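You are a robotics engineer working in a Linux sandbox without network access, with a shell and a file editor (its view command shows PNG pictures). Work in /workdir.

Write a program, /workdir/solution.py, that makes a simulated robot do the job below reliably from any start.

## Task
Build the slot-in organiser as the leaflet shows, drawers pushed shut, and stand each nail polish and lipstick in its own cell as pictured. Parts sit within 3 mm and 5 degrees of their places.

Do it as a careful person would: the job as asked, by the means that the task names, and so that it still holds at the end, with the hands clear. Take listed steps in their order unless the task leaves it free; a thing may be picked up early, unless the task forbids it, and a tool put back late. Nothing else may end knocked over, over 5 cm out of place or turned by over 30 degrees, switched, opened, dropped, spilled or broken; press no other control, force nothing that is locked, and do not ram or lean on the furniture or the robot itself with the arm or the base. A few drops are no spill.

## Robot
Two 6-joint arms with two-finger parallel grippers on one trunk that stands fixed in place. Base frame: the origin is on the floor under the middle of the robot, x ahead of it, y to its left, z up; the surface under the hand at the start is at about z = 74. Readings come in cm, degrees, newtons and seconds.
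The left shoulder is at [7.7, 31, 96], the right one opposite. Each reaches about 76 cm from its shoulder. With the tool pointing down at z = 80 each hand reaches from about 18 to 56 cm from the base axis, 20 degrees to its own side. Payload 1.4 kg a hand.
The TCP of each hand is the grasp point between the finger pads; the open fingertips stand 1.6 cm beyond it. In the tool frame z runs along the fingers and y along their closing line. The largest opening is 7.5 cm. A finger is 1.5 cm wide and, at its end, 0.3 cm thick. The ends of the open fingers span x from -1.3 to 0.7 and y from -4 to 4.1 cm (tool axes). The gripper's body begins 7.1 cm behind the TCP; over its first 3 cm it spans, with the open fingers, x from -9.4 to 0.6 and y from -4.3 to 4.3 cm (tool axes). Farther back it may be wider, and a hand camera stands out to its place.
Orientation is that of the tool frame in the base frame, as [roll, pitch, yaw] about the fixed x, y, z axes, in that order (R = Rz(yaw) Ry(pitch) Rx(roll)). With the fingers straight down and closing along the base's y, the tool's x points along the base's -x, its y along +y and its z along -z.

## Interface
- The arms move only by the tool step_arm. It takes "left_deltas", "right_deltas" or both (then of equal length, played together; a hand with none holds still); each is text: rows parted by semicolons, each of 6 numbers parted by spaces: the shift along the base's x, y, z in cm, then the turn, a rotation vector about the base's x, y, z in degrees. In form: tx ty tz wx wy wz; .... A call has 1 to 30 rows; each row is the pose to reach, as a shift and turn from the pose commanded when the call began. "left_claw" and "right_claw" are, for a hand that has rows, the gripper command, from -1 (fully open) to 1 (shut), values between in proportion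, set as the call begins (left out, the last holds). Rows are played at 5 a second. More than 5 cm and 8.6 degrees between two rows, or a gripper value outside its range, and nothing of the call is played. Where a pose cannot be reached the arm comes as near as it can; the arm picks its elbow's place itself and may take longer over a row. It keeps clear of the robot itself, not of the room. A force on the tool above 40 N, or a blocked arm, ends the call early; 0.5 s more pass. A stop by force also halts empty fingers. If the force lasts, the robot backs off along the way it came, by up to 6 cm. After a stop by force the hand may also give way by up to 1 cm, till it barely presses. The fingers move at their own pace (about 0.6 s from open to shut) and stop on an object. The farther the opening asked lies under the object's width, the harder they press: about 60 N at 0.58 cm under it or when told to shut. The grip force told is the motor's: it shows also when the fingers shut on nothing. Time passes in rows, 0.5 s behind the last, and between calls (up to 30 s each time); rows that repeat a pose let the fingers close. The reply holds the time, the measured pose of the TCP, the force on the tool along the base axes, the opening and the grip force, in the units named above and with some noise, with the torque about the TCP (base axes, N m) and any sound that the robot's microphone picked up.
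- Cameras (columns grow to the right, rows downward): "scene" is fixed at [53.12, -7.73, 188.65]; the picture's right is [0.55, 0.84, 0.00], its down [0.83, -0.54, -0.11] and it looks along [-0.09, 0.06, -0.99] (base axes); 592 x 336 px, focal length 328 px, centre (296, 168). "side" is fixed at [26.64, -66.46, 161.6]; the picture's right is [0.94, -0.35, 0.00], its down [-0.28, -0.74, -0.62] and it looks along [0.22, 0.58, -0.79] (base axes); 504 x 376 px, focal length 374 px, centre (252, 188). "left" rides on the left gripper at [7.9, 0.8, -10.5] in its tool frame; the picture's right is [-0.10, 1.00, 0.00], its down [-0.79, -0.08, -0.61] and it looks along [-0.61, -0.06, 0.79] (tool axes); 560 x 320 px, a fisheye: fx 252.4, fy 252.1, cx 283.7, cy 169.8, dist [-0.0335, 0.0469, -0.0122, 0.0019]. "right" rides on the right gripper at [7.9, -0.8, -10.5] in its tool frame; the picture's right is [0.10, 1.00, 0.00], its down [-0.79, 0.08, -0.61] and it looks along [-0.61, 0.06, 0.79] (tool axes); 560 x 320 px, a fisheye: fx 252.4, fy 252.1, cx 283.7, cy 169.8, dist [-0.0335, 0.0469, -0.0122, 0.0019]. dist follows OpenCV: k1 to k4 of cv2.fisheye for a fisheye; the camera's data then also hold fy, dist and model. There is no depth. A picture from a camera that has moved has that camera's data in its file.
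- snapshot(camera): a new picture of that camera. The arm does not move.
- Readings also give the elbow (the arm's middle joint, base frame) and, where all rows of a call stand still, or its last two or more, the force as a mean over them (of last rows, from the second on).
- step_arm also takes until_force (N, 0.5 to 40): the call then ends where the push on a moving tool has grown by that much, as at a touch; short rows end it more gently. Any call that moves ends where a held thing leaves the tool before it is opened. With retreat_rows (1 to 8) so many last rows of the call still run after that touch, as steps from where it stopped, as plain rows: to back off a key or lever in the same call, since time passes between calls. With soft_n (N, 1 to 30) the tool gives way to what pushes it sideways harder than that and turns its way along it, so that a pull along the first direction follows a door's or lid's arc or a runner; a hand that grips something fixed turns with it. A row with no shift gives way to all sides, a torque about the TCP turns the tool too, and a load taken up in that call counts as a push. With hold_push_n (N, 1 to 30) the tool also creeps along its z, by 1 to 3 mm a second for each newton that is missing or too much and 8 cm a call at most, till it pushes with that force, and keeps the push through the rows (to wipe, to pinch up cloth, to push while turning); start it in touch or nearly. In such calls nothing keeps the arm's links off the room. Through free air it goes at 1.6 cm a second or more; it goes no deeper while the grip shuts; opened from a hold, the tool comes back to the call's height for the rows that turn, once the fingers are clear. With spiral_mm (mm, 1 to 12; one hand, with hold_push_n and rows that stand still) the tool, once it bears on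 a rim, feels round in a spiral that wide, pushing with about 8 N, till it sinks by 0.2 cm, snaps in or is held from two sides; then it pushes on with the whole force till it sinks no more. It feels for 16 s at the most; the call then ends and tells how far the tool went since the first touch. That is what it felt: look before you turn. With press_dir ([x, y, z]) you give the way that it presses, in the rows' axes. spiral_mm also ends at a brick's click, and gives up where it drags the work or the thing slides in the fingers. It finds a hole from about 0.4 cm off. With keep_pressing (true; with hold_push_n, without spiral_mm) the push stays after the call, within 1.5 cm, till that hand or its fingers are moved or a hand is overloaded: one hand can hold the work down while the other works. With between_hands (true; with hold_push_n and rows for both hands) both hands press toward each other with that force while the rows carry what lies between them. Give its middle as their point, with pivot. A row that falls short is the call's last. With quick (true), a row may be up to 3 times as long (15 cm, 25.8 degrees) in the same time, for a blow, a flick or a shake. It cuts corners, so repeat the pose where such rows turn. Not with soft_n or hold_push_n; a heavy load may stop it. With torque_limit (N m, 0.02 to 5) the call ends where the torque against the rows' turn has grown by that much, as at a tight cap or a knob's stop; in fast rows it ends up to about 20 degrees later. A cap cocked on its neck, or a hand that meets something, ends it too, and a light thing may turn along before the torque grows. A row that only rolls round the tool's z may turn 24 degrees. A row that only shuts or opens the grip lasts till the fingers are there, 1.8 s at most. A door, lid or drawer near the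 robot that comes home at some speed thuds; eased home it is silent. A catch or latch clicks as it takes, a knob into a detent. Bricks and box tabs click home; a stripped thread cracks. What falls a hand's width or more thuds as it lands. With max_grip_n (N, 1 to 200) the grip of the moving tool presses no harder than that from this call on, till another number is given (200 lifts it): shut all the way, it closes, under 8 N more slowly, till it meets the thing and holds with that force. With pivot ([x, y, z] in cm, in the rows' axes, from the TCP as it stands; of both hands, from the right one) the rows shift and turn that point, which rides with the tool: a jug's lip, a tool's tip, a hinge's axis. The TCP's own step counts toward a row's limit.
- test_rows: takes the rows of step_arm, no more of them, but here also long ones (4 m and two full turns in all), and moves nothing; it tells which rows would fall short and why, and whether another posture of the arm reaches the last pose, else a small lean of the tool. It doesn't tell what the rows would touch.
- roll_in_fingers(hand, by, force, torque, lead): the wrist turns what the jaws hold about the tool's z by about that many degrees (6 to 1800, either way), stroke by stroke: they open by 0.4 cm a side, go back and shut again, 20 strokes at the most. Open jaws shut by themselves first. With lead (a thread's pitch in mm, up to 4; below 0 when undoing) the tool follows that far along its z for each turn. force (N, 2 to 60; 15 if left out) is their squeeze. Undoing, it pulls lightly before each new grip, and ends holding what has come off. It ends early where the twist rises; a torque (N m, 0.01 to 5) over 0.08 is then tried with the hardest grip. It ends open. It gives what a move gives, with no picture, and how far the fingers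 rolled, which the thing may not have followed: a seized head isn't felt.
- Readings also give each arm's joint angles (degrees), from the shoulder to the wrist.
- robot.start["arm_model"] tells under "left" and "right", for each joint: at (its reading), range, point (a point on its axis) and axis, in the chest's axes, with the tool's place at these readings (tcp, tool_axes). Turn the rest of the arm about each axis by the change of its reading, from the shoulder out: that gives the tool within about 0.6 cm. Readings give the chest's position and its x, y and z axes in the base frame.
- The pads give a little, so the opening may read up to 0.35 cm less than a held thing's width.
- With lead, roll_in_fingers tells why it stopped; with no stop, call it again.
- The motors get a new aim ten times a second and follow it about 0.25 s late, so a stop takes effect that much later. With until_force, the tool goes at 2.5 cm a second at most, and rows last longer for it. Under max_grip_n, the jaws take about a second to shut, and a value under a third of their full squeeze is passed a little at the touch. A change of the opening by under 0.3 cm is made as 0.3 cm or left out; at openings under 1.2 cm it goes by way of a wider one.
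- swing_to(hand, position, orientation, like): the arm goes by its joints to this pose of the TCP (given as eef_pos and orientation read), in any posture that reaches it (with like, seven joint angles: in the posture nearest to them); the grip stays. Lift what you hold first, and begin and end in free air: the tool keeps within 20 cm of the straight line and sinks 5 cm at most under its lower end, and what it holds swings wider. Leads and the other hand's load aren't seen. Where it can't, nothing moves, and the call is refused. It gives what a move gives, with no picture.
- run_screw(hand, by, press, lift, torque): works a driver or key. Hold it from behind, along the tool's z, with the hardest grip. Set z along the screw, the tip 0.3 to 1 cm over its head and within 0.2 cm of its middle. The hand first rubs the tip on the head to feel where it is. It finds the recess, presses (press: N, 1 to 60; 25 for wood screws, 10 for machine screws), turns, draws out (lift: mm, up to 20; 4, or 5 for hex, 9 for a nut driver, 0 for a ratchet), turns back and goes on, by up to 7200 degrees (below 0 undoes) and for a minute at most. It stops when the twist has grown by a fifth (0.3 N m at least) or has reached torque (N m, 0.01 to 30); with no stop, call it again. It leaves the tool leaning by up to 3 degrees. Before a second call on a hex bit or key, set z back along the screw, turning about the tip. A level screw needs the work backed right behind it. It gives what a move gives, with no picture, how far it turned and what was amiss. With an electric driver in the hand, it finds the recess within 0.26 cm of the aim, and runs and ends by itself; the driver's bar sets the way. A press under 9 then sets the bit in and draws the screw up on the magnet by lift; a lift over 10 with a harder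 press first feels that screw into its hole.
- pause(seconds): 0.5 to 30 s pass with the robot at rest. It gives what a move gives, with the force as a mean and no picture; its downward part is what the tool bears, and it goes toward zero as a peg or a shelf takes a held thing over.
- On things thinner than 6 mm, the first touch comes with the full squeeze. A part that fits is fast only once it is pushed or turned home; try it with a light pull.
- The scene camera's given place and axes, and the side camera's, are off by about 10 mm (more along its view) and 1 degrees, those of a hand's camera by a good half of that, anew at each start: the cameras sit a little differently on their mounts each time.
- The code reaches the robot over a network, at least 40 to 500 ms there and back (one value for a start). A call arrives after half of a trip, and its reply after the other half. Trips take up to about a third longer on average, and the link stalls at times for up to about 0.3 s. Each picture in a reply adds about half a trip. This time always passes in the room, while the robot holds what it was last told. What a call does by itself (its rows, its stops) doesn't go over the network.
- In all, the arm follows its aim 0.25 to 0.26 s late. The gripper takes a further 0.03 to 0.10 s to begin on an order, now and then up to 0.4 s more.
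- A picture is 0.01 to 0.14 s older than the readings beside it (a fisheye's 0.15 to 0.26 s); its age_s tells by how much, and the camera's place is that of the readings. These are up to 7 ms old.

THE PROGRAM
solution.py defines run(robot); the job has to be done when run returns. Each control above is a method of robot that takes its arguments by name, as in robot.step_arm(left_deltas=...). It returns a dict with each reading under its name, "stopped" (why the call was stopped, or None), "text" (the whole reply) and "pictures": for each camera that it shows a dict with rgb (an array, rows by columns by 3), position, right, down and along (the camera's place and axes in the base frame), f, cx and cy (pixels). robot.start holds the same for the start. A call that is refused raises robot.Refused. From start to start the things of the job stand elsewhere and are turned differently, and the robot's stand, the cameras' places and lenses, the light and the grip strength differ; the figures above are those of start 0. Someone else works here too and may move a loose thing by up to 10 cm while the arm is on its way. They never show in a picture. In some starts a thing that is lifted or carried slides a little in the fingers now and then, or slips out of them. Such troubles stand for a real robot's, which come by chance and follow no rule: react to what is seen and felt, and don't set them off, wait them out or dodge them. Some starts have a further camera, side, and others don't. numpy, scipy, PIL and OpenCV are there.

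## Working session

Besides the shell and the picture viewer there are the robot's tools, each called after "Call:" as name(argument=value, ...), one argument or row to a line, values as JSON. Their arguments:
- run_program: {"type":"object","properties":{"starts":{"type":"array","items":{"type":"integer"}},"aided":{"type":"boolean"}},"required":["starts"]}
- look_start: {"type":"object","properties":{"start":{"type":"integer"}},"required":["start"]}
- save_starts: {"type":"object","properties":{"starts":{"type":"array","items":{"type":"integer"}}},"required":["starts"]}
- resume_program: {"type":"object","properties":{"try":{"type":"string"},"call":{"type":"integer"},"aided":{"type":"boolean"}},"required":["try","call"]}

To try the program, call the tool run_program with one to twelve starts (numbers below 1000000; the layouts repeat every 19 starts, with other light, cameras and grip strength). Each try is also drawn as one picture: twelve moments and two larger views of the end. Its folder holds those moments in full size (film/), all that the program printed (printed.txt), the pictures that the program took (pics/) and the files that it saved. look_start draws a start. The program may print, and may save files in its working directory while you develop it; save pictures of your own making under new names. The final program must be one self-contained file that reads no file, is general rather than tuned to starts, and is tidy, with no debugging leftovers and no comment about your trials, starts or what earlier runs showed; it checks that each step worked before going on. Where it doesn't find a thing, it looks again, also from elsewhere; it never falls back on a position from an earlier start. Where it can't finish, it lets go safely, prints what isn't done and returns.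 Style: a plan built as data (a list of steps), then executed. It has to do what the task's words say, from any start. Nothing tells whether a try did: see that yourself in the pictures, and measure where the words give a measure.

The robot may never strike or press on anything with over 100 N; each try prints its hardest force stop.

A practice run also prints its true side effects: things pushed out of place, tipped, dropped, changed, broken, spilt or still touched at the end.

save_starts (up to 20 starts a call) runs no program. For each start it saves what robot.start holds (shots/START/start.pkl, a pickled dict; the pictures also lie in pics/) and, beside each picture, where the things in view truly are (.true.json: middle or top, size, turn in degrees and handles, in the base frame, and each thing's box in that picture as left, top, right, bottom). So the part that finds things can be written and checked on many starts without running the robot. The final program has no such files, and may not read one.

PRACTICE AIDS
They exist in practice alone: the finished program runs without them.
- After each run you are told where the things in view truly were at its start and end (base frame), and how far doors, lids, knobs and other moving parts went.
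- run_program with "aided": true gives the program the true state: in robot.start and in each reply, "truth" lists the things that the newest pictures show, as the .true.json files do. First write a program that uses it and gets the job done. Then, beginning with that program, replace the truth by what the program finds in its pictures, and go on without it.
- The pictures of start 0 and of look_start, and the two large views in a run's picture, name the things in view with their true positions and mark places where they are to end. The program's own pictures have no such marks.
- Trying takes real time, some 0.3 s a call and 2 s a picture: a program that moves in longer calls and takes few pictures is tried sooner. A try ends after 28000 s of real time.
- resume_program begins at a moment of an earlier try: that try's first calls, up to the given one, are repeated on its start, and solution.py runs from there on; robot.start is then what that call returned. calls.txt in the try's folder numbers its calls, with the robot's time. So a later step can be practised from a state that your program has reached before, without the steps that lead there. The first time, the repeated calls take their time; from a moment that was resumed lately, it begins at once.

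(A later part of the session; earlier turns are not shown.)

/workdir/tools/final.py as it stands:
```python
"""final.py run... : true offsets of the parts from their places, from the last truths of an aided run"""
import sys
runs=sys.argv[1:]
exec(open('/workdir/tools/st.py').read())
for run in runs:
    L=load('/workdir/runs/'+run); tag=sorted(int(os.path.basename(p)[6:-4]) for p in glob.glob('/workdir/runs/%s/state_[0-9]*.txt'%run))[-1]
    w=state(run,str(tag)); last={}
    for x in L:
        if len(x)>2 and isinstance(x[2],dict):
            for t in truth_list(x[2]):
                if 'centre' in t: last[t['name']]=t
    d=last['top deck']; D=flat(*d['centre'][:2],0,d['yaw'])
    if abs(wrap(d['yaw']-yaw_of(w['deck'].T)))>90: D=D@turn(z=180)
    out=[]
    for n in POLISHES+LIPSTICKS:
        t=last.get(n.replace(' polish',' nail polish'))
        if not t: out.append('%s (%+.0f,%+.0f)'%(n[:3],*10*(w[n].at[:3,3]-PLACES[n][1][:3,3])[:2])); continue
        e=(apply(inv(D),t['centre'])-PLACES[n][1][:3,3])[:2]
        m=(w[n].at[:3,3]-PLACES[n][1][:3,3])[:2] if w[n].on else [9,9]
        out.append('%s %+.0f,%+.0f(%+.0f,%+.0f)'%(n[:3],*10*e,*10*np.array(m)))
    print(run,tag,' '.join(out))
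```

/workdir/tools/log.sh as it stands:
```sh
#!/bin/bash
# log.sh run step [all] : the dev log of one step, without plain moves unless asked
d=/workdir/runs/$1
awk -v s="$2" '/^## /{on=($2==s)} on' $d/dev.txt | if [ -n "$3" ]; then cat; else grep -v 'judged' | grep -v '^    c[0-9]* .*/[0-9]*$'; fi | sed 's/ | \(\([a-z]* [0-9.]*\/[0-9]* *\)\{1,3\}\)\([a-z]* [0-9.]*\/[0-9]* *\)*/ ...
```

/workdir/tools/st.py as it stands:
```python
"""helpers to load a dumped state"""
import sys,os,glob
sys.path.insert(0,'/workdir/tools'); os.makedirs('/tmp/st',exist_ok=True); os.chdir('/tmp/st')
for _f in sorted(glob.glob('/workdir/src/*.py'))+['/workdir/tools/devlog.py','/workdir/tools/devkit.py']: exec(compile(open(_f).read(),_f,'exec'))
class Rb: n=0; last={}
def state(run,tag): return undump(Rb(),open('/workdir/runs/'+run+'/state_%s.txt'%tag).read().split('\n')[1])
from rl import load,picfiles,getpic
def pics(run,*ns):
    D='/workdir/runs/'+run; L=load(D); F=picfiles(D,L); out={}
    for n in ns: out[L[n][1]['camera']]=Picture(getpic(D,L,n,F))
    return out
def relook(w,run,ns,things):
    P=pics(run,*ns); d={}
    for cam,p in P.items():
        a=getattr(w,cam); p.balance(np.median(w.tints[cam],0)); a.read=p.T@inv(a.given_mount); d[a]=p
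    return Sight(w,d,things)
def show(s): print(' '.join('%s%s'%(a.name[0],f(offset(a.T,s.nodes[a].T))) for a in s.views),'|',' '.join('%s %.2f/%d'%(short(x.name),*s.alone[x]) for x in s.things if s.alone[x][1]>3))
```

Call:
run_program(
  starts=[65,66,67,68,69,70,71,72,73,74,75,76],
  aided=true,
)

```text
start 65: the program ran to its end; ended at 1365 s after 710 calls; force stops 0; side effects: none; picture: runs/043_start65/film.png
truly, at the start (base frame, cm): organiser base middle [43.1, -15.1, 75.0], turned 147.0 degrees; back panel middle [59.8, 20.1, 77.5], turned -92.0 degrees; side panel middle [55.6, 26.6, 77.5], turned -92.0 degrees; side panel middle [55.2, 14.0, 77.5], turned -92.0 degrees; small drawer middle [42.7, -35.5, 76.7], turned -90.0 degrees; small drawer middle [42.7, -47.5, 76.7], turned -90.0 degrees; top deck middle [55.5, -41.5, 76.2], turned -90.0 degrees; long divider middle [51.0, 20.4, 76.0], turned -92.0 degrees; short divider middle [47.0, 26.5, 76.0], turned -92.0 degrees; short divider middle [46.6, 14.5, 76.0], turned -92.0 degrees; short divider middle [42.6, 20.7, 76.0], turned -92.0 degrees; teal nail polish middle [33.4, -56.4, 78.0], turned 123.0 degrees; yellow nail polish middle [32.6, -30.8, 78.5], turned -78.0 degrees; blue nail polish middle [34.1, -50.2, 78.5], turned -90.0 degrees; green nail polish middle [28.6, -36.7, 78.0], turned -161.0 degrees; red lipstick middle [36.5, 23.8, 78.2], turned -92.0 degrees
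truly, at the end (base frame, cm): organiser base middle [40.2, -7.8, 75.0], turned -108.0 degrees; back panel middle [43.7, -8.9, 77.8], turned -108.0 degrees; side panel middle [43.0, 0.6, 77.8], turned -18.0 degrees; side panel middle [37.6, -16.3, 77.8], turned -18.0 degrees; small drawer middle [37.4, -11.5, 77.8], turned -108.0 degrees; small drawer middle [40.1, -3.1, 77.8], turned -108.0 degrees; top deck middle [40.2, -7.7, 81.9], turned -108.0 degrees; long divider middle [40.2, -7.7, 82.7], turned 72.0 degrees; short divider middle [41.5, -3.6, 82.7], turned 162.0 degrees; short divider middle [38.9, -11.9, 82.7], turned -18.0 degrees; short divider middle [40.2, -7.7, 82.7], turned -18.0 degrees; teal nail polish middle [44.1, -2.0, 85.2], turned 31.0 degrees; yellow nail polish middle [42.8, -6.0, 85.2], turned -64.0 degrees; blue nail polish middle [41.4, -10.5, 85.2], turned 144.0 degrees; green nail polish middle [40.1, -14.7, 85.2], turned -147.0 degrees; red lipstick middle [40.1, -0.8, 84.9], turned -157.0 degrees
F 6 c132 the right side did not go home
F 19 c460 the blue polish is not where it was
F 23 c602 the purple lipstick is not where it was
F 23 c641 the purple lipstick does not sit in its place
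done to 99

start 66: the program ran to its end; ended at 1729 s after 814 calls; force stops 0; side effects: none; picture: runs/043_start66/film.png
truly, at the start (base frame, cm): organiser base middle [54.6, -2.6, 75.0], turned -101.0 degrees; back panel middle [63.7, 31.5, 77.5], turned -90.0 degrees; side panel middle [59.3, 37.8, 77.5], turned -90.0 degrees; side panel middle [59.3, 25.2, 77.5], turned -90.0 degrees; small drawer middle [37.9, -1.5, 76.2], turned -121.0 degrees; small drawer middle [48.9, -39.3, 76.7], turned -89.0 degrees; top deck middle [61.6, -33.1, 76.2], turned -89.0 degrees; long divider middle [54.9, 31.5, 76.0], turned -90.0 degrees; short divider middle [50.7, 37.5, 76.0], turned -90.0 degrees; short divider middle [50.7, 25.5, 76.0], turned -90.0 degrees; short divider middle [46.5, 31.5, 76.0], turned -90.0 degrees; teal nail polish middle [34.9, -31.7, 78.0], turned 80.0 degrees; yellow nail polish middle [47.7, -27.8, 78.5], turned 107.0 degrees; blue nail polish middle [39.7, -38.9, 78.5], turned -77.0 degrees; green nail polish middle [40.2, -30.5, 78.5], turned -89.0 degrees; red lipstick middle [38.4, 31.7, 78.2], turned 92.0 degrees
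truly, at the end (base frame, cm): organiser base middle [42.2, 3.0, 75.0], turned -91.0 degrees; back panel middle [45.9, 2.9, 77.8], turned 89.0 degrees; side panel middle [42.4, 11.9, 77.8], turned -1.0 degrees; side panel middle [42.1, -5.9, 77.8], turned -1.0 degrees; small drawer middle [40.7, 7.5, 77.8], turned -91.0 degrees; small drawer middle [40.5, -1.4, 77.8], turned -91.0 degrees; top deck middle [42.2, 3.0, 81.9], turned -91.0 degrees; long divider middle [42.2, 3.0, 82.7], turned 89.0 degrees; short divider middle [42.2, 7.4, 82.7], turned 179.0 degrees; short divider middle [42.1, -1.4, 82.7], turned -1.0 degrees; short divider middle [42.2, 3.0, 82.7], turned 179.0 degrees; teal nail polish middle [44.4, 9.7, 85.2], turned 79.0 degrees; yellow nail polish middle [44.4, 5.3, 85.2], turned 152.0 degrees; blue nail polish middle [44.2, 1.1, 85.2], turned 71.0 degrees; green nail polish middle [44.3, -3.5, 85.2], turned 16.0 degrees; red lipstick middle [40.2, 9.6, 84.9], turned 121.0 degrees
F 8 c228 stopped in row 7 (right hand): the held thing left the tool;
F 19 c555 the blue polish does not sit in its place
F 19 c596 the blue polish does not sit in its place
F 23 c731 stopped in row 6 (left hand): the held thing left the tool; 
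done to 99

start 67: the program ran to its end; ended at 1448 s after 758 calls; force stops 0; side effects: none; picture: runs/043_start67/film.png
truly, at the start (base frame, cm): organiser base middle [50.3, -4.4, 75.0], turned -7.0 degrees; back panel middle [68.7, 31.5, 77.5], turned -90.0 degrees; side panel middle [64.3, 37.8, 77.5], turned -90.0 degrees; side panel middle [64.3, 25.2, 77.5], turned -90.0 degrees; small drawer middle [53.7, -28.0, 76.7], turned -92.0 degrees; small drawer middle [53.4, -40.0, 76.7], turned -92.0 degrees; top deck middle [66.4, -34.3, 76.2], turned -92.0 degrees; long divider middle [59.9, 31.5, 76.0], turned -90.0 degrees; short divider middle [55.7, 37.5, 76.0], turned -90.0 degrees; short divider middle [55.7, 25.5, 76.0], turned -90.0 degrees; short divider middle [51.5, 31.5, 76.0], turned -90.0 degrees; teal nail polish middle [44.9, -36.6, 78.5], turned -92.0 degrees; yellow nail polish middle [45.2, -25.0, 78.5], turned -92.0 degrees; blue nail polish middle [44.7, -42.4, 78.5], turned -92.0 degrees; green nail polish middle [45.0, -30.8, 78.5], turned -92.0 degrees; red lipstick middle [44.3, 28.3, 78.2], turned 106.0 degrees
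truly, at the end (base frame, cm): organiser base middle [41.5, 4.4, 75.0], turned -90.0 degrees; back panel middle [45.2, 4.4, 77.8], turned -90.0 degrees; side panel middle [41.5, 13.3, 77.8], turned 0.0 degrees; side panel middle [41.6, -4.5, 77.8], turned 0.0 degrees; small drawer middle [39.9, 8.8, 77.8], turned -90.0 degrees; small drawer middle [39.9, 0.0, 77.8], turned -90.0 degrees; top deck middle [41.5, 4.5, 81.9], turned -90.0 degrees; long divider middle [41.5, 4.5, 82.7], turned -90.0 degrees; short divider middle [41.4, 8.9, 82.7], turned 0.0 degrees; short divider middle [41.5, 0.1, 82.7], turned 0.0 degrees; short divider middle [41.5, 4.5, 82.7], turned -179.0 degrees; teal nail polish middle [43.5, 11.2, 85.2], turned -46.0 degrees; yellow nail polish middle [43.6, 6.6, 85.2], turned 30.0 degrees; blue nail polish middle [43.7, 2.5, 85.2], turned -15.0 degrees; green nail polish middle [43.7, -1.9, 85.2], turned -16.0 degrees; red lipstick middle [39.3, 11.0, 84.9], turned -118.0 degrees
F 10 c248 the second drawer is not where it was
F 10 c254 the second drawer is just out of reach
F 20 c566 the green polish does not sit in its place
done to 99

start 68: the program ran to its end; ended at 811 s after 398 calls; force stops 0; side effects: org side2 is still touched; picture: runs/043_start68/film.png
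truly, at the start (base frame, cm): organiser base middle [51.5, -20.0, 75.0], turned -94.0 degrees; back panel middle [58.7, 11.5, 77.5], turned -90.0 degrees; side panel middle [54.3, 17.8, 77.5], turned -90.0 degrees; side panel middle [54.3, 5.2, 77.5], turned -90.0 degrees; small drawer middle [33.1, -23.2, 76.2], turned 30.0 degrees; small drawer middle [42.4, -55.1, 76.7], turned 87.0 degrees; top deck middle [56.1, -51.2, 76.2], turned -101.0 degrees; long divider middle [49.9, 11.5, 76.0], turned -90.0 degrees; short divider middle [45.7, 17.5, 76.0], turned -90.0 degrees; short divider middle [45.7, 5.5, 76.0], turned -90.0 degrees; short divider middle [41.5, 11.5, 76.0], turned -90.0 degrees; teal nail polish middle [41.8, -65.7, 78.0], turned 57.0 degrees; yellow nail polish middle [36.8, -38.6, 78.5], turned -101.0 degrees; blue nail polish middle [41.0, -46.5, 78.5], turned 64.0 degrees; green nail polish middle [34.8, -46.4, 78.5], turned 66.0 degrees; red lipstick middle [35.4, 22.9, 78.2], turned -91.0 degrees
truly, at the end (base frame, cm): organiser base middle [39.8, -16.2, 75.0], turned -144.0 degrees; back panel middle [42.0, -19.2, 77.8], turned -144.0 degrees; side panel middle [47.1, -11.1, 77.8], turned -54.0 degrees; side panel middle [32.6, -21.5, 83.9], turned -54.0 degrees; small drawer middle [33.3, -67.8, 76.2], turned -150.0 degrees; small drawer middle [42.4, -55.1, 76.7], turned 87.0 degrees; top deck middle [56.1, -51.2, 76.2], turned -101.0 degrees; long divider middle [34.4, 11.3, 76.0], turned -89.0 degrees; short divider middle [30.2, 17.2, 76.0], turned -90.0 degrees; short divider middle [30.3, 5.2, 76.0], turned -89.0 degrees; short divider middle [26.0, 11.2, 76.0], turned -89.0 degrees; teal nail polish middle [41.8, -65.7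, 78.0], turned 57.0 degrees; yellow nail polish middle [36.8, -38.6, 78.5], turned -101.0 degrees; blue nail polish middle [41.0, -46.5, 78.5], turned 64.0 degrees; green nail polish middle [34.8, -46.4, 78.5], turned 66.0 degrees; pink lipstick middle [49.8, -30.3, 77.7], turned 44.0 degrees
F 6 c207 the right side did not go home
F 6 c231 the right side did not go home
F 6 c254 the right side did not go home
F 6 c278 the right side did not go home
F 6 c302 the right side did not go home
F 6 c326 the right side did not go home
F 6 c350 the right side did not go home
F 6 c374 the right side did not go home
GAVE UP 6 the right side did not go home

start 69: the program ran to its end; ended at 1555 s after 820 calls; force stops 0; side effects: none; picture: runs/043_start69/film.png
truly, at the start (base frame, cm): organiser base middle [59.9, 2.2, 75.0], turned -108.0 degrees; back panel middle [71.2, 30.9, 77.5], turned -91.0 degrees; side panel middle [66.9, 37.2, 77.5], turned -91.0 degrees; side panel middle [66.7, 24.6, 77.5], turned -91.0 degrees; small drawer middle [42.4, -8.6, 76.2], turned -95.0 degrees; small drawer middle [52.8, -37.9, 76.7], turned -88.0 degrees; top deck middle [65.4, -31.5, 76.2], turned -88.0 degrees; long divider middle [62.4, 31.0, 76.0], turned -91.0 degrees; short divider middle [58.2, 37.0, 76.0], turned -91.0 degrees; short divider middle [58.1, 25.0, 76.0], turned -91.0 degrees; short divider middle [54.0, 31.1, 76.0], turned -91.0 degrees; teal nail polish middle [49.9, -30.3, 78.5], turned 164.0 degrees; yellow nail polish middle [43.8, -23.4, 78.5], turned -88.0 degrees; blue nail polish middle [44.3, -40.8, 78.5], turned -88.0 degrees; green nail polish middle [55.0, -29.5, 78.5], turned -172.0 degrees; red lipstick middle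 [54.9, 39.5, 78.2], turned 22.0 degrees
truly, at the end (base frame, cm): organiser base middle [41.7, 1.9, 75.0], turned -92.0 degrees; back panel middle [45.5, 1.8, 77.8], turned 88.0 degrees; side panel middle [42.1, 10.8, 77.8], turned -2.0 degrees; side panel middle [41.6, -7.0, 77.8], turned -2.0 degrees; small drawer middle [40.3, 6.4, 77.8], turned -92.0 degrees; small drawer middle [40.1, -2.4, 77.8], turned -92.0 degrees; top deck middle [41.8, 2.0, 81.9], turned -92.0 degrees; long divider middle [41.7, 2.0, 82.7], turned 88.0 degrees; short divider middle [41.9, 6.4, 82.7], turned -2.0 degrees; short divider middle [41.6, -2.4, 82.7], turned -2.0 degrees; short divider middle [41.8, 2.0, 82.7], turned -2.0 degrees; teal nail polish middle [44.2, 8.6, 85.2], turned -152.0 degrees; yellow nail polish middle [43.9, 3.9, 85.2], turned 31.0 degrees; blue nail polish middle [43.8, 0.1, 85.2], turned 14.0 degrees; green nail polish middle [43.7, -4.7, 85.2], turned -144.0 degrees; red lipstick middle [40.0, 8.6, 84.9], turned 52.0 degrees
F 18 c519 the yellow polish does not sit in its place
F 19 c570 the deck is not where it was
F 19 c604 the blue polish does not sit in its place
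done to 99

start 70: the program ran to its end; ended at 1912 s after 947 calls; force stops 0; side effects: none; picture: runs/043_start70/film.png
truly, at the start (base frame, cm): organiser base middle [49.7, -21.5, 75.0], turned -28.0 degrees; back panel middle [68.7, 16.5, 77.5], turned -90.0 degrees; side panel middle [64.3, 22.8, 77.5], turned -90.0 degrees; side panel middle [64.3, 10.2, 77.5], turned -90.0 degrees; small drawer middle [55.2, -42.5, 76.7], turned -95.0 degrees; small drawer middle [54.2, -54.4, 76.7], turned -95.0 degrees; top deck middle [67.4, -49.6, 76.2], turned -95.0 degrees; long divider middle [59.9, 16.5, 76.0], turned -90.0 degrees; short divider middle [55.7, 22.5, 76.0], turned -90.0 degrees; short divider middle [55.7, 10.5, 76.0], turned -90.0 degrees; short divider middle [51.5, 16.5, 76.0], turned -90.0 degrees; teal nail polish middle [45.9, -50.6, 78.5], turned -95.0 degrees; yellow nail polish middle [47.9, -37.4, 78.5], turned -7.0 degrees; blue nail polish middle [41.6, -39.6, 78.0], turned -33.0 degrees; green nail polish middle [46.4, -44.8, 78.5], turned -95.0 degrees; red lipstick middle [45.3, 19.4, 78.2], turned -90.0 degrees
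truly, at the end (base frame, cm): organiser base middle [47.1, -9.3, 75.0], turned -139.0 degrees; back panel middle [49.5, -12.1, 77.8], turned -139.0 degrees; side panel middle [53.9, -3.6, 77.8], turned -49.0 degrees; side panel middle [40.4, -15.2, 77.8], turned -49.0 degrees; small drawer middle [49.3, -5.3, 77.8], turned -139.0 degrees; small drawer middle [42.7, -11.0, 77.8], turned -139.0 degrees; top deck middle [47.1, -9.4, 81.9], turned -139.0 degrees; long divider middle [47.1, -9.4, 82.7], turned -139.0 degrees; short divider middle [50.4, -6.5, 82.7], turned 131.0 degrees; short divider middle [43.8, -12.3, 82.7], turned 131.0 degrees; short divider middle [47.1, -9.4, 82.7], turned 131.0 degrees; teal nail polish middle [53.7, -6.8, 85.2], turned -115.0 degrees; yellow nail polish middle [50.3, -9.4, 85.2], turned 51.0 degrees; blue nail polish middle [47.0, -12.2, 85.2], turned -153.0 degrees; green nail polish middle [43.5, -15.0, 85.2], turned -39.0 degrees; red lipstick middle [51.0, -3.6, 84.9], turned -153.0 degrees
F 6 c216 the right side did not go home
F 6 c240 the right side did not go home
F 6 c263 the right side did not go home
F 6 c287 the right side did not go home
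F 6 c311 the right side did not go home
F 7 c398 the deck did not go home
F 8 c449 the first drawer did not slip in
done to 99

start 71: the program ran to its end; ended at 1516 s after 761 calls; force stops 0; side effects: none; picture: runs/043_start71/film.png
truly, at the start (base frame, cm): organiser base middle [55.4, -10.1, 75.0], turned -65.0 degrees; back panel middle [63.7, 21.5, 77.5], turned -90.0 degrees; side panel middle [59.3, 27.8, 77.5], turned -90.0 degrees; side panel middle [59.3, 15.2, 77.5], turned -90.0 degrees; small drawer middle [48.9, -38.5, 76.7], turned -88.0 degrees; small drawer middle [49.9, -52.8, 76.7], turned 7.0 degrees; top deck middle [62.0, -44.0, 76.2], turned -88.0 degrees; long divider middle [54.9, 21.5, 76.0], turned -90.0 degrees; short divider middle [50.7, 27.5, 76.0], turned -90.0 degrees; short divider middle [50.7, 15.5, 76.0], turned -90.0 degrees; short divider middle [46.5, 21.5, 76.0], turned -90.0 degrees; teal nail polish middle [40.7, -47.7, 78.5], turned -88.0 degrees; yellow nail polish middle [38.0, -22.7, 78.0], turned -136.0 degrees; blue nail polish middle [34.2, -54.9, 78.0], turned 162.0 degrees; green nail polish middle [35.1, -43.5, 78.0], turned 132.0 degrees; red lipstick middle [54.8, 7.2, 77.7], turned -21.0 degrees
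truly, at the end (base frame, cm): organiser base middle [40.4, -5.8, 75.0], turned -105.0 degrees; back panel middle [44.0, -6.7, 77.8], turned -105.0 degrees; side panel middle [42.8, 2.8, 77.8], turned -15.0 degrees; side panel middle [38.2, -14.4, 77.8], turned -15.0 degrees; small drawer middle [40.1, -1.1, 77.8], turned -105.0 degrees; small drawer middle [37.8, -9.6, 77.8], turned -105.0 degrees; top deck middle [40.5, -5.7, 81.9], turned -105.0 degrees; long divider middle [40.5, -5.7, 82.7], turned -105.0 degrees; short divider middle [41.6, -1.5, 82.7], turned 165.0 degrees; short divider middle [39.3, -9.9, 82.7], turned -15.0 degrees; short divider middle [40.4, -5.7, 82.7], turned -15.0 degrees; teal nail polish middle [44.3, 0.3, 85.2], turned -14.0 degrees; yellow nail polish middle [43.1, -4.3, 85.2], turned -136.0 degrees; blue nail polish middle [41.9, -8.4, 85.2], turned 40.0 degrees; green nail polish middle [40.7, -12.5, 85.2], turned 160.0 degrees; red lipstick middle [40.2, 0.9, 84.9], turned -5.0 degrees
F 4 c103 the back panel did not go home
F 6 c185 the right side did not slip in
F 12 c371 the long divider did not go home
done to 99

start 72: the program ran to its end; ended at 1688 s after 757 calls; force stops 0; side effects: none; picture: runs/043_start72/film.png
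truly, at the start (base frame, cm): organiser base middle [53.4, -21.4, 75.0], turned -74.0 degrees; back panel middle [58.7, 11.5, 77.5], turned -90.0 degrees; side panel middle [54.3, 17.8, 77.5], turned -90.0 degrees; side panel middle [54.3, 5.2, 77.5], turned -90.0 degrees; small drawer middle [33.3, -27.6, 76.2], turned 57.0 degrees; small drawer middle [43.1, -57.3, 76.7], turned -89.0 degrees; top deck middle [55.8, -51.2, 76.2], turned -89.0 degrees; long divider middle [49.9, 11.5, 76.0], turned -90.0 degrees; short divider middle [45.7, 17.5, 76.0], turned -90.0 degrees; short divider middle [45.7, 5.5, 76.0], turned -90.0 degrees; short divider middle [41.5, 11.5, 76.0], turned -90.0 degrees; teal nail polish middle [39.3, -49.7, 78.5], turned 159.0 degrees; yellow nail polish middle [36.4, -40.6, 78.5], turned -77.0 degrees; blue nail polish middle [41.2, -65.9, 78.0], turned 30.0 degrees; green nail polish middle [34.4, -48.5, 78.5], turned -89.0 degrees; red lipstick middle [40.7, 19.0, 78.2], turned -54.0 degrees
truly, at the end (base frame, cm): organiser base middle [39.3, -16.2, 75.0], turned -137.0 degrees; back panel middle [41.8, -18.9, 77.8], turned -137.0 degrees; side panel middle [45.8, -10.2, 77.8], turned -47.0 degrees; side panel middle [32.9, -22.3, 77.8], turned -47.0 degrees; small drawer middle [41.5, -12.0, 77.8], turned -137.0 degrees; small drawer middle [35.1, -18.0, 77.8], turned -137.0 degrees; top deck middle [39.3, -16.2, 81.9], turned -137.0 degrees; long divider middle [39.3, -16.2, 82.7], turned -137.0 degrees; short divider middle [42.5, -13.2, 82.7], turned 133.0 degrees; short divider middle [36.1, -19.2, 82.7], turned 133.0 degrees; short divider middle [39.3, -16.2, 82.7], turned 133.0 degrees; teal nail polish middle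 [45.8, -13.1, 85.2], turned -156.0 degrees; yellow nail polish middle [42.3, -16.1, 85.2], turned -78.0 degrees; blue nail polish middle [39.1, -19.4, 85.2], turned -106.0 degrees; green nail polish middle [36.0, -22.2, 85.2], turned -14.0 degrees; red lipstick middle [42.4, -10.2, 84.9], turned -144.0 degrees
F 10 c325 stopped in row 5 (right hand): the held thing left the tool;
done to 99

start 73: the program ran to its end; ended at 1688 s after 733 calls; force stops 0; side effects: none; picture: runs/043_start73/film.png
truly, at the start (base frame, cm): organiser base middle [53.5, -10.2, 75.0], turned -134.0 degrees; back panel middle [63.7, 21.5, 77.5], turned -90.0 degrees; side panel middle [59.3, 27.8, 77.5], turned -90.0 degrees; side panel middle [59.3, 15.2, 77.5], turned -90.0 degrees; small drawer middle [47.7, -35.5, 76.7], turned -90.0 degrees; small drawer middle [47.7, -47.5, 76.7], turned -90.0 degrees; top deck middle [60.5, -41.5, 76.2], turned -90.0 degrees; long divider middle [54.9, 21.5, 76.0], turned -90.0 degrees; short divider middle [50.7, 27.5, 76.0], turned -90.0 degrees; short divider middle [50.7, 15.5, 76.0], turned -90.0 degrees; short divider middle [46.5, 21.5, 76.0], turned -90.0 degrees; teal nail polish middle [39.1, -44.4, 78.5], turned -90.0 degrees; yellow nail polish middle [37.8, -21.6, 78.0], turned 47.0 degrees; blue nail polish middle [40.5, -56.3, 78.0], turned 30.0 degrees; green nail polish middle [39.1, -38.6, 78.5], turned -90.0 degrees; red lipstick middle [34.2, 35.8, 77.7], turned -49.0 degrees
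truly, at the end (base frame, cm): organiser base middle [40.3, -6.4, 75.0], turned -107.0 degrees; back panel middle [43.9, -7.5, 77.8], turned -107.0 degrees; side panel middle [43.0, 2.1, 77.8], turned -17.0 degrees; side panel middle [37.8, -14.9, 77.8], turned -17.0 degrees; small drawer middle [37.6, -10.1, 77.8], turned -107.0 degrees; small drawer middle [40.2, -1.7, 77.8], turned -107.0 degrees; top deck middle [40.3, -6.3, 81.9], turned -107.0 degrees; long divider middle [40.3, -6.3, 82.7], turned -107.0 degrees; short divider middle [41.6, -2.1, 82.7], turned -17.0 degrees; short divider middle [39.1, -10.5, 82.7], turned -17.0 degrees; short divider middle [40.4, -6.3, 82.7], turned -17.0 degrees; teal nail polish middle [44.3, -0.4, 85.2], turned 44.0 degrees; yellow nail polish middle [43.0, -4.5, 85.2], turned -88.0 degrees; blue nail polish middle [41.6, -8.8, 85.2], turned 132.0 degrees; green nail polish middle [40.3, -13.2, 85.2], turned -76.0 degrees; red lipstick middle [40.1, 0.5, 84.9], turned -140.0 degrees
F 17 c479 the teal polish does not sit in its place
F 17 c489 stopped in row 10 (right hand): the held thing left the tool
done to 99

start 74: the program ran to its end; ended at 1336 s after 717 calls; force stops 0; side effects: none; picture: runs/043_start74/film.png
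truly, at the start (base frame, cm): organiser base middle [54.4, -6.6, 75.0], turned -157.0 degrees; back panel middle [63.7, 31.5, 77.5], turned -90.0 degrees; side panel middle [59.3, 37.8, 77.5], turned -90.0 degrees; side panel middle [59.3, 25.2, 77.5], turned -90.0 degrees; small drawer middle [49.8, -26.5, 76.7], turned -86.0 degrees; small drawer middle [50.6, -38.5, 76.7], turned -86.0 degrees; top deck middle [63.0, -31.7, 76.2], turned -86.0 degrees; long divider middle [54.9, 31.5, 76.0], turned -90.0 degrees; short divider middle [50.7, 37.5, 76.0], turned -90.0 degrees; short divider middle [50.7, 25.5, 76.0], turned -90.0 degrees; short divider middle [46.5, 31.5, 76.0], turned -90.0 degrees; teal nail polish middle [34.0, -45.5, 78.0], turned 155.0 degrees; yellow nail polish middle [37.5, -7.2, 78.0], turned -50.0 degrees; blue nail polish middle [42.1, -41.7, 78.5], turned -86.0 degrees; green nail polish middle [41.4, -30.2, 78.5], turned -86.0 degrees; red lipstick middle [45.2, 42.9, 78.2], turned 21.0 degrees
truly, at the end (base frame, cm): organiser base middle [40.1, 2.9, 75.0], turned -91.0 degrees; back panel middle [43.8, 2.9, 77.8], turned -91.0 degrees; side panel middle [40.3, 11.8, 77.8], turned -1.0 degrees; side panel middle [40.1, -6.0, 77.8], turned -1.0 degrees; small drawer middle [38.5, -1.5, 77.8], turned -91.0 degrees; small drawer middle [38.6, 7.4, 77.8], turned -91.0 degrees; top deck middle [40.1, 2.9, 81.9], turned -91.0 degrees; long divider middle [40.1, 2.9, 82.7], turned 90.0 degrees; short divider middle [40.2, 7.3, 82.7], turned 179.0 degrees; short divider middle [40.1, -1.5, 82.7], turned 0.0 degrees; short divider middle [40.1, 3.0, 82.7], turned 179.0 degrees; teal nail polish middle [42.4, 9.4, 85.2], turned -86.0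 degrees; yellow nail polish middle [42.2, 4.9, 85.2], turned 115.0 degrees; blue nail polish middle [42.2, 1.0, 85.2], turned 17.0 degrees; green nail polish middle [42.1, -3.8, 85.2], turned -73.0 degrees; red lipstick middle [38.2, 9.4, 84.9], turned 7.0 degrees
F 17 c448 the teal polish does not sit in its place
done to 99

start 75: the program ran to its end; ended at 1522 s after 729 calls; force stops 0; side effects: none; picture: runs/043_start75/film.png
truly, at the start (base frame, cm): organiser base middle [58.8, -7.8, 75.0], turned 84.0 degrees; back panel middle [70.5, 24.6, 77.5], turned -92.0 degrees; side panel middle [66.3, 31.0, 77.5], turned -92.0 degrees; side panel middle [66.0, 18.4, 77.5], turned -92.0 degrees; small drawer middle [54.5, -32.1, 76.7], turned -96.0 degrees; small drawer middle [53.2, -44.1, 76.7], turned -96.0 degrees; top deck middle [66.6, -39.4, 76.2], turned -96.0 degrees; long divider middle [61.7, 24.9, 76.0], turned -92.0 degrees; short divider middle [57.7, 31.0, 76.0], turned -92.0 degrees; short divider middle [57.4, 19.0, 76.0], turned -92.0 degrees; short divider middle [53.3, 25.1, 76.0], turned -92.0 degrees; teal nail polish middle [45.0, -40.1, 78.5], turned -96.0 degrees; yellow nail polish middle [43.7, -20.4, 78.0], turned 81.0 degrees; blue nail polish middle [44.4, -45.9, 78.5], turned -96.0 degrees; green nail polish middle [45.6, -34.3, 78.5], turned -96.0 degrees; red lipstick middle [39.3, 25.4, 77.7], turned -140.0 degrees
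truly, at the end (base frame, cm): organiser base middle [41.5, 0.3, 75.0], turned -90.0 degrees; back panel middle [45.2, 0.4, 77.8], turned 90.0 degrees; side panel middle [41.6, 9.3, 77.8], turned 0.0 degrees; side panel middle [41.6, -8.5, 77.8], turned 0.0 degrees; small drawer middle [40.0, -4.0, 77.8], turned -90.0 degrees; small drawer middle [40.0, 4.8, 77.8], turned -90.0 degrees; top deck middle [41.6, 0.4, 81.9], turned -90.0 degrees; long divider middle [41.5, 0.4, 82.7], turned -90.0 degrees; short divider middle [41.5, 4.8, 82.7], turned -180.0 degrees; short divider middle [41.6, -4.0, 82.7], turned 0.0 degrees; short divider middle [41.6, 0.4, 82.7], turned 0.0 degrees; teal nail polish middle [43.7, 7.1, 85.2], turned -51.0 degrees; yellow nail polish middle [43.7, 2.8, 85.2], turned 110.0 degrees; blue nail polish middle [43.7, -1.5, 85.2], turned -5.0 degrees; green nail polish middle [43.9, -6.0, 85.2], turned -96.0 degrees; red lipstick middle [39.6, 6.9, 84.9], turned -169.0 degrees
F 8 c224 the first drawer is not where it was
done to 99

start 76: the program ran to its end; ended at 1548 s after 697 calls; force stops 0; side effects: none; picture: runs/043_start76/film.png
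truly, at the start (base frame, cm): organiser base middle [51.7, -5.2, 75.0], turned 14.0 degrees; back panel middle [63.7, 26.5, 77.5], turned -90.0 degrees; side panel middle [59.3, 32.8, 77.5], turned -90.0 degrees; side panel middle [59.3, 20.2, 77.5], turned -90.0 degrees; small drawer middle [47.7, -30.5, 76.7], turned -90.0 degrees; small drawer middle [47.7, -42.5, 76.7], turned -90.0 degrees; top deck middle [60.5, -36.5, 76.2], turned -90.0 degrees; long divider middle [54.9, 26.5, 76.0], turned -90.0 degrees; short divider middle [50.7, 32.5, 76.0], turned -90.0 degrees; short divider middle [50.7, 20.5, 76.0], turned -90.0 degrees; short divider middle [46.5, 26.5, 76.0], turned -90.0 degrees; teal nail polish middle [33.6, -36.9, 78.0], turned 130.0 degrees; yellow nail polish middle [41.2, -21.6, 78.0], turned -24.0 degrees; blue nail polish middle [33.9, -42.9, 78.0], turned -93.0 degrees; green nail polish middle [39.7, -37.6, 78.5], turned -81.0 degrees; red lipstick middle [55.0, 12.0, 77.7], turned 39.0 degrees
truly, at the end (base frame, cm): organiser base middle [40.2, -0.3, 75.0], turned -91.0 degrees; back panel middle [43.9, -0.3, 77.8], turned 89.0 degrees; side panel middle [40.4, 8.7, 77.8], turned -1.0 degrees; side panel middle [40.2, -9.1, 77.8], turned -1.0 degrees; small drawer middle [38.6, -4.6, 77.8], turned -91.0 degrees; small drawer middle [38.7, 4.2, 77.8], turned -91.0 degrees; top deck middle [40.3, -0.2, 81.9], turned -91.0 degrees; long divider middle [40.3, -0.2, 82.7], turned -91.0 degrees; short divider middle [40.3, 4.2, 82.7], turned 179.0 degrees; short divider middle [40.2, -4.6, 82.7], turned -1.0 degrees; short divider middle [40.3, -0.2, 82.7], turned -1.0 degrees; teal nail polish middle [42.5, 6.4, 85.2], turned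 -127.0 degrees; yellow nail polish middle [42.3, 2.1, 85.2], turned 79.0 degrees; blue nail polish middle [42.2, -2.3, 85.2], turned -48.0 degrees; green nail polish middle [42.1, -6.6, 85.2], turned 24.0 degrees; red lipstick middle [38.3, 6.3, 84.9], turned 37.0 degrees
F 7 c192 the deck did not go home
done to 99
```

```bash
cd /workdir; python3 tools/final.py runs/043_start* 2>&1 | cut -c1-260; bash tools/log.sh 043_start68 6 | cut -c1-190 | head -50
```

```text
Traceback (most recent call last):
  File "/workdir/tools/final.py", line 6, in <module>
    L=load('/workdir/runs/'+run); tag=sorted(int(os.path.basename(p)[6:-4]) for p in glob.glob('/workdir/runs/%s/state_[0-9]*.txt'%run))[-1]
  File "/workdir/tools/rl.py", line 3, in load
    out=[];f=open(D+'/log.pkl','rb')
             ~~~~^^^^^^^^^^^^^^^^^^^
FileNotFoundError: [Errno 2] No such file or directory: '/workdir/runs/runs/043_start65/log.pkl'
## 6 fit_in right side 0
  SEIZE left ways 0 cost 7.7 [-2.5 0.0 4.0] tool tilt 41
  L173 0.2s l[-0.02 -0.04 0.27 -1.1 0.1 0.6] | rigsid 0.83/44 rac 0.77/47 londiv 0.87/54 
     truth rigsid err[-0.30 0.26 0.00] yaw -88.6/-89 tilt 7.1/7
  L176 0.2s l[0.07 0.13 -0.01 -0.2 0.0 -0.1] | rigsid 0.85/46 rac 0.82/51 londiv 0.82/88 
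     truth rigsid err[-0.33 0.34 0.01] yaw -88.7/-89 tilt 7.1/7
  L184 0.5s l[0.41 0.31 0.32 -0.6 1.8 0.2] r[-0.71 0.35 0.34 0.8 -0.9 -0.3] | rigsid 0.89/81 bas 0.94/179 bacpan 0.88/115 grip[0.33 0.02 0.11 0.2 -0.2 0.5]
     truth rigsid err[0.00 0.16 0.09] yaw -45.6/-47 tilt 6.6/6 bas err[-0.05 0.16 0.08] yaw -136.0/-137 tilt 0.3/0
  L187 0.4s l[0.08 0.05 0.04 -0.1 -0.0 -0.0] r[-0.00 0.01 -0.02 0.0 0.0 0.0] | rigsid 0.90/82 bas 0.93/190 bacpan 0.86/90 grip[0.03 0.01 -0.01 0.2 0.0 0.1]
     truth rigsid err[0.04 0.10 0.09] yaw -45.8/-47 tilt 5.9/6 bas err[-0.06 0.15 0.09] yaw -136.1/-137 tilt 0.3/0
  L190 0.4s l[-0.00 -0.01 0.01 -0.1 -0.1 0.0] r[-0.01 0.00 -0.01 -0.0 0.0 0.0] | rigsid 0.86/84 bas 0.94/187 bacpan 0.84/90 grip[0.02 0.00 -0.05 0.0 -0.6 0.0]
     truth rigsid err[0.00 0.11 0.02] yaw -45.9/-47 tilt 6.0/6 bas err[-0.06 0.16 0.09] yaw -136.0/-137 tilt 0.3/0
  L193 0.4s l[-0.02 0.01 -0.01 0.0 -0.0 0.0] r[0.01 0.01 -0.01 -0.0 0.0 0.0] | rigsid 0.91/82 bas 0.94/183 bacpan 0.91/90 grip[0.00 0.01 0.06 0.2 0.4 0.0]
     truth rigsid err[0.07 0.07 0.09] yaw -45.8/-47 tilt 5.9/5 bas err[-0.06 0.17 0.09] yaw -136.0/-137 tilt 0.2/0
   stroke spot [0.72 0.20 5.77] want [1.00 0.30 6.00] rot [5.8 0.9 -0.0] want [6.0 0.0 0.0]
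   stroke spot [0.49 -0.21 5.41] want [1.00 -0.15 5.80] rot [6.0 1.3 -0.2] want [6.0 0.0 0.0]
   stroke spot [0.16 0.06 4.31] want [1.00 0.00 5.30] rot [0.3 2.0 -0.2] want [0.0 0.0 0.0]
   stroke spot [0.50 0.20 2.84] want [0.90 0.00 2.90] rot [0.5 8.8 0.3] want [0.0 8.0 0.0]
   stroke spot [-0.28 -0.05 2.50] want [-0.35 0.00 2.80] rot [-0.1 8.4 0.0] want [0.0 8.0 0.0]
   stroke spot [-0.27 0.03 1.94] want [0.00 0.00 2.30] rot [0.0 0.7 0.1] want [0.0 0.0 0.0]
   stroke spot [-0.28 -0.03 0.32] want [0.00 0.00 0.70] rot [0.1 0.8 -0.2] want [0.0 0.0 0.0]
   stroke spot [-0.26 0.08 -0.01] want [0.00 0.00 0.00] rot [0.2 0.5 0.0] want [0.0 0.0 0.0]
   stroke spot [-0.40 0.01 -0.16] want [0.00 0.00 0.00] rot [0.4 0.9 -0.1] want [0.0 0.0 0.0]
  L204 0.7s l[-0.10 0.01 -0.11 0.0 -0.6 0.1] r[-0.01 -0.01 -0.01 -0.0 0.0 0.0] | rigsid 0.85/40 bas 0.85/293 bacpan 0.74/47 grip[-0.01 -0.00 0.01 -0.1 -0.1 0.0]
     truth rigsid err[0.01 0.06 0.11] yaw -46.3/-47 tilt 0.3/0 bas err[-0.07 0.18 0.08] yaw -136.8/-138 tilt 0.2/0
   misfit 1.27 [0.05 0.06 0.38 0.6 0.0 0.5]
FAILED the right side did not go home
== f6_0 call 207 cpu 49
## 6 fit_in right side 1
  L208 0.1s r[-0.02 -0.03 0.05 -0.0 -0.1 -0.0] | yelpol 0.98/42 bacpan 0.75/13 grepol 0.97/19
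     truth yelpol err[0.28 0.24 -0.00] yaw -0.0/-101 tilt 0.1/0 bacpan err[-0.03 0.19 0.06] yaw 43.2/-138 tilt 0.3/0
  L209 0.2s l[0.15 -0.01 0.15 0.1 0.4 0.1] | rigsid 0.70/37 bacpan 0.84/74 bas 0.99/117 grip[0.11 -0.02 0.03 -0.1 -0.4 -0.0]
     truth rigsid err[0.06 0.02 0.14] yaw -46.6/-48 tilt 0.5/1 bacpan err[-0.05 0.20 0.06] yaw 43.1/-138 tilt 0.3/0
  L214 0.5s l[-0.05 -0.05 -0.05 0.0 0.1 0.0] r[-0.01 0.03 -0.01 -0.1 -0.0 0.0] | rigsid 0.83/80 bas 0.95/170 bacpan 0.91/110 grip[-0.08 0.00 0.00 0.0 0.6 -0.0]
     truth rigsid err[0.02 0.15 0.12] yaw -46.8/-48 tilt 5.9/6 bas err[-0.05 0.19 0.08] yaw -136.7/-138 tilt 0.1/0
  L217 0.4s l[-0.00 0.01 -0.02 -0.1 0.1 0.0] r[-0.00 0.00 -0.01 0.0 0.0 0.0] | rigsid 0.82/80 bas 0.96/180 bacpan 0.85/88 grip[-0.01 0.01 -0.00 0.1 0.0 0.0]
     truth rigsid err[0.00 0.09 0.09] yaw -46.7/-48 tilt 6.2/6 bas err[-0.06 0.18 0.08] yaw -136.8/-138 tilt 0.1/0
   stroke spot [0.77 0.10 5.79] want [1.00 0.30 6.00] rot [6.0 0.4 -0.3] want [6.0 0.0 0.0]
   stroke spot [0.46 -0.25 5.27] want [1.00 -0.15 5.80] rot [6.1 1.2 -0.2] want [6.0 0.0 0.0]
   stroke spot [0.20 0.06 4.26] want [1.00 0.00 5.30] rot [0.2 1.7 -0.2] want [0.0 0.0 0.0]
   stroke spot [0.60 0.11 2.88] want [0.90 0.00 2.90] rot [0.2 8.6 0.2] want [0.0 8.0 0.0]
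   stroke spot [-0.31 -0.13 2.66] want [-0.35 0.00 2.80] rot [-0.3 8.1 -0.0] want [0.0 8.0 0.0]
   stroke spot [-0.28 0.02 1.96] want [0.00 0.00 2.30] rot [0.0 0.7 -0.0] want [0.0 0.0 0.0]
   stroke spot [-0.29 -0.09 0.18] want [0.00 0.00 0.70] rot [-0.2 0.8 -0.2] want [0.0 0.0 0.0]
   stroke spot [-0.34 0.07 0.02] want [0.00 0.00 0.00] rot [0.1 0.7 -0.2] want [0.0 0.0 0.0]
   stroke spot [-0.43 0.00 -0.12] want [0.00 0.00 0.00] rot [0.3 0.9 -0.1] want [0.0 0.0 0.0]
  L228 0.8s l[-0.10 0.04 -0.13 -0.0 -0.6 0.0] r[0.01 -0.01 -0.00 0.0 -0.0 -0.0] | rigsid 0.80/38 bas 0.85/290 bacpan 0.69/46 grip[-0.03 0.00 -0.02 0.0 -0.1 -0.0]
     truth rigsid err[0.04 0.10 0.12] yaw -47.0/-48 tilt 0.3/0 bas err[-0.05 0.16 0.08] yaw -137.3/-138 tilt 0.1/0
   misfit 1.16 [0.03 0.05 0.34 0.2 0.1 0.5]
FAILED the right side did not go home
```

```bash
cd /workdir && python3 tools/final.py $(cd runs; ls -d 043_start*) 2>&1 | cut -c1-260; bash tools/log.sh 043_start68 6 all | grep "c19[0-9]\|c20[0-7]" | cut -c1-150
```

```text
043_start65 26 tea -1,-1(-1,-0) yel -2,-1(-1,-1) blu +1,-0(+1,-1) gre +1,+0(+1,-0) red +0,-2(-1,-2) pin (-0,-1) pur (+1,-0) ora (-0,-1)
043_start66 26 tea -2,+0(-2,+0) yel -1,+1(-1,+1) blu -3,-0(-3,-0) gre -1,+2(-1,+1) red -0,-1(-0,-1) pin (-1,-1) pur (+0,-0) ora (-1,+1)
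043_start67 26 tea -1,-0(-2,+0) yel +1,+1(+1,+1) blu -2,+2(-3,+2) gre -1,+2(-1,+1) red +0,-2(-1,-0) pin (-1,-0) pur (-2,+0) ora (-2,+1)
043_start68 6 tea +235,-133(+90,+90) yel -65,-234(+90,+90) blu -39,-178(+90,+90) gre -72,-239(+90,+90) red -589,-476(+90,+90) pin (+521,-279) pur (+518,-201) ora (+352,-299)
043_start69 26 tea -1,+1(-1,+2) yel +2,-0(+2,-1) blu -4,+0(-5,-0) gre +1,+1(+0,+1) red +0,+0(+0,-1) pin (+1,-1) pur (-1,-1) ora (+1,-1)
043_start70 26 tea -1,+3(-1,+3) yel -2,+0(-2,+0) blu -3,-0(-3,-0) gre -2,-2(-1,-1) red -2,+2(-1,+2) pin (+1,-1) pur (-1,+1) ora (-1,-1)
043_start71 26 tea -2,+1(-2,+0) yel +2,+1(+2,+1) blu +0,+0(+0,+0) gre -0,-1(-1,-1) red +3,+1(+1,+0) pin (+2,-0) pur (-1,-0) ora (+2,+1)
043_start72 26 tea -3,+1(-2,+1) yel -1,-1(-0,-1) blu +1,+2(+1,+1) gre -0,+1(-1,+0) red +2,-2(+1,-1) pin (+1,+1) pur (+0,-1) ora (+1,+1)
043_start73 26 tea -3,+1(-3,-1) yel -3,+0(-3,-0) blu -2,-1(-2,-2) gre +0,-0(+1,-1) red +1,-1(+0,-2) pin (-2,-1) pur (-1,-2) ora (+1,-0)
043_start74 26 tea +0,+1(+1,+1) yel +2,+0(+2,-0) blu -3,+1(-3,-0) gre +1,+1(+1,-0) red +1,+0(+0,-0) pin (+2,-0) pur (+1,+1) ora (-1,+1)
043_start75 26 tea -2,+1(-2,+1) yel -2,+1(-2,+0) blu -3,+1(-3,-0) gre -2,+2(-1,+2) red +0,+0(+1,-0) pin (-1,+0) pur (+0,+1) ora (-3,+1)
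043_start76 26 tea -1,+0(-1,+1) yel -1,-1(-1,-1) blu -1,-1(-1,-1) gre -2,-1(-1,-1) red +1,-1(+1,-1) pin (+1,+0) pur (-2,+1) ora (+1,-0)
    c191 t389 l n4 at[30.6 -22.3 88.2] off[-0.00 -0.04 0.08 -0.1 -0.0 0.2] F[-1 2 -1] w0.50/49
    c194 t392 l n6 at[30.4 -22.2 87.2] off[-0.20 0.08 -0.13 0.5 0.8 -0.0] F[-1 -1 0] w0.50/50
    c195 t394 l n9 at[29.9 -22.3 86.8] off[-0.30 0.25 -0.24 0.9 1.0 -0.2] F[1 1 -0] w0.50/50
    c196 t397 l n11 at[30.4 -21.6 85.8] off[-0.41 0.51 -0.76 1.6 1.2 -0.4] F[-1 2 -0] w0.50/50
    c197 t399 l n9 at[31.1 -22.3 85.2] off[-0.13 0.31 0.04 0.9 0.3 0.2] F[-1 2 0] w0.50/50
    c198 t403 l n15 at[30.4 -21.8 84.8] off[0.04 -0.11 -0.25 0.2 0.3 0.0] F[2 -1 -0] w0.50/50
    c199 t406 l n15 at[29.9 -21.2 83.3] off[-0.13 0.16 -0.27 0.5 0.5 0.0] F[1 -3 -0] w0.50/50
    c200 t409 l n11 at[29.9 -21.3 81.6] off[-0.17 0.12 -0.33 0.7 0.4 -0.3] F[-0 0 -1] w0.50/50
    c201 t415 l n25 at[29.9 -21.2 81.3] off[-0.12 0.20 0.02 0.5 0.2 0.0] F[-1 0 0] w0.50/50
    c202 t417 l n9 at[29.8 -21.2 81.2] off[-0.24 0.22 -0.10 1.0 0.3 -0.2] F[0 -0 3] w0.50/50
    c205 t419 l n3 at[29.9 -21.3 81.5] off[0.06 -0.06 0.37 0.1 -0.2 -0.0] F[-0 2 -2] w0.50/50
    c206 t420 l n3 at[29.8 -21.3 81.8] off[-0.08 -0.08 0.31 0.1 -0.1 -0.1] F[-1 3 0] w0.50/50
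    c207 t424 l n17 at[29.9 -21.4 87.8] off[0.02 -0.05 -0.01 0.2 0.1 -0.0] F[0 1 -0] w0.50/50
```

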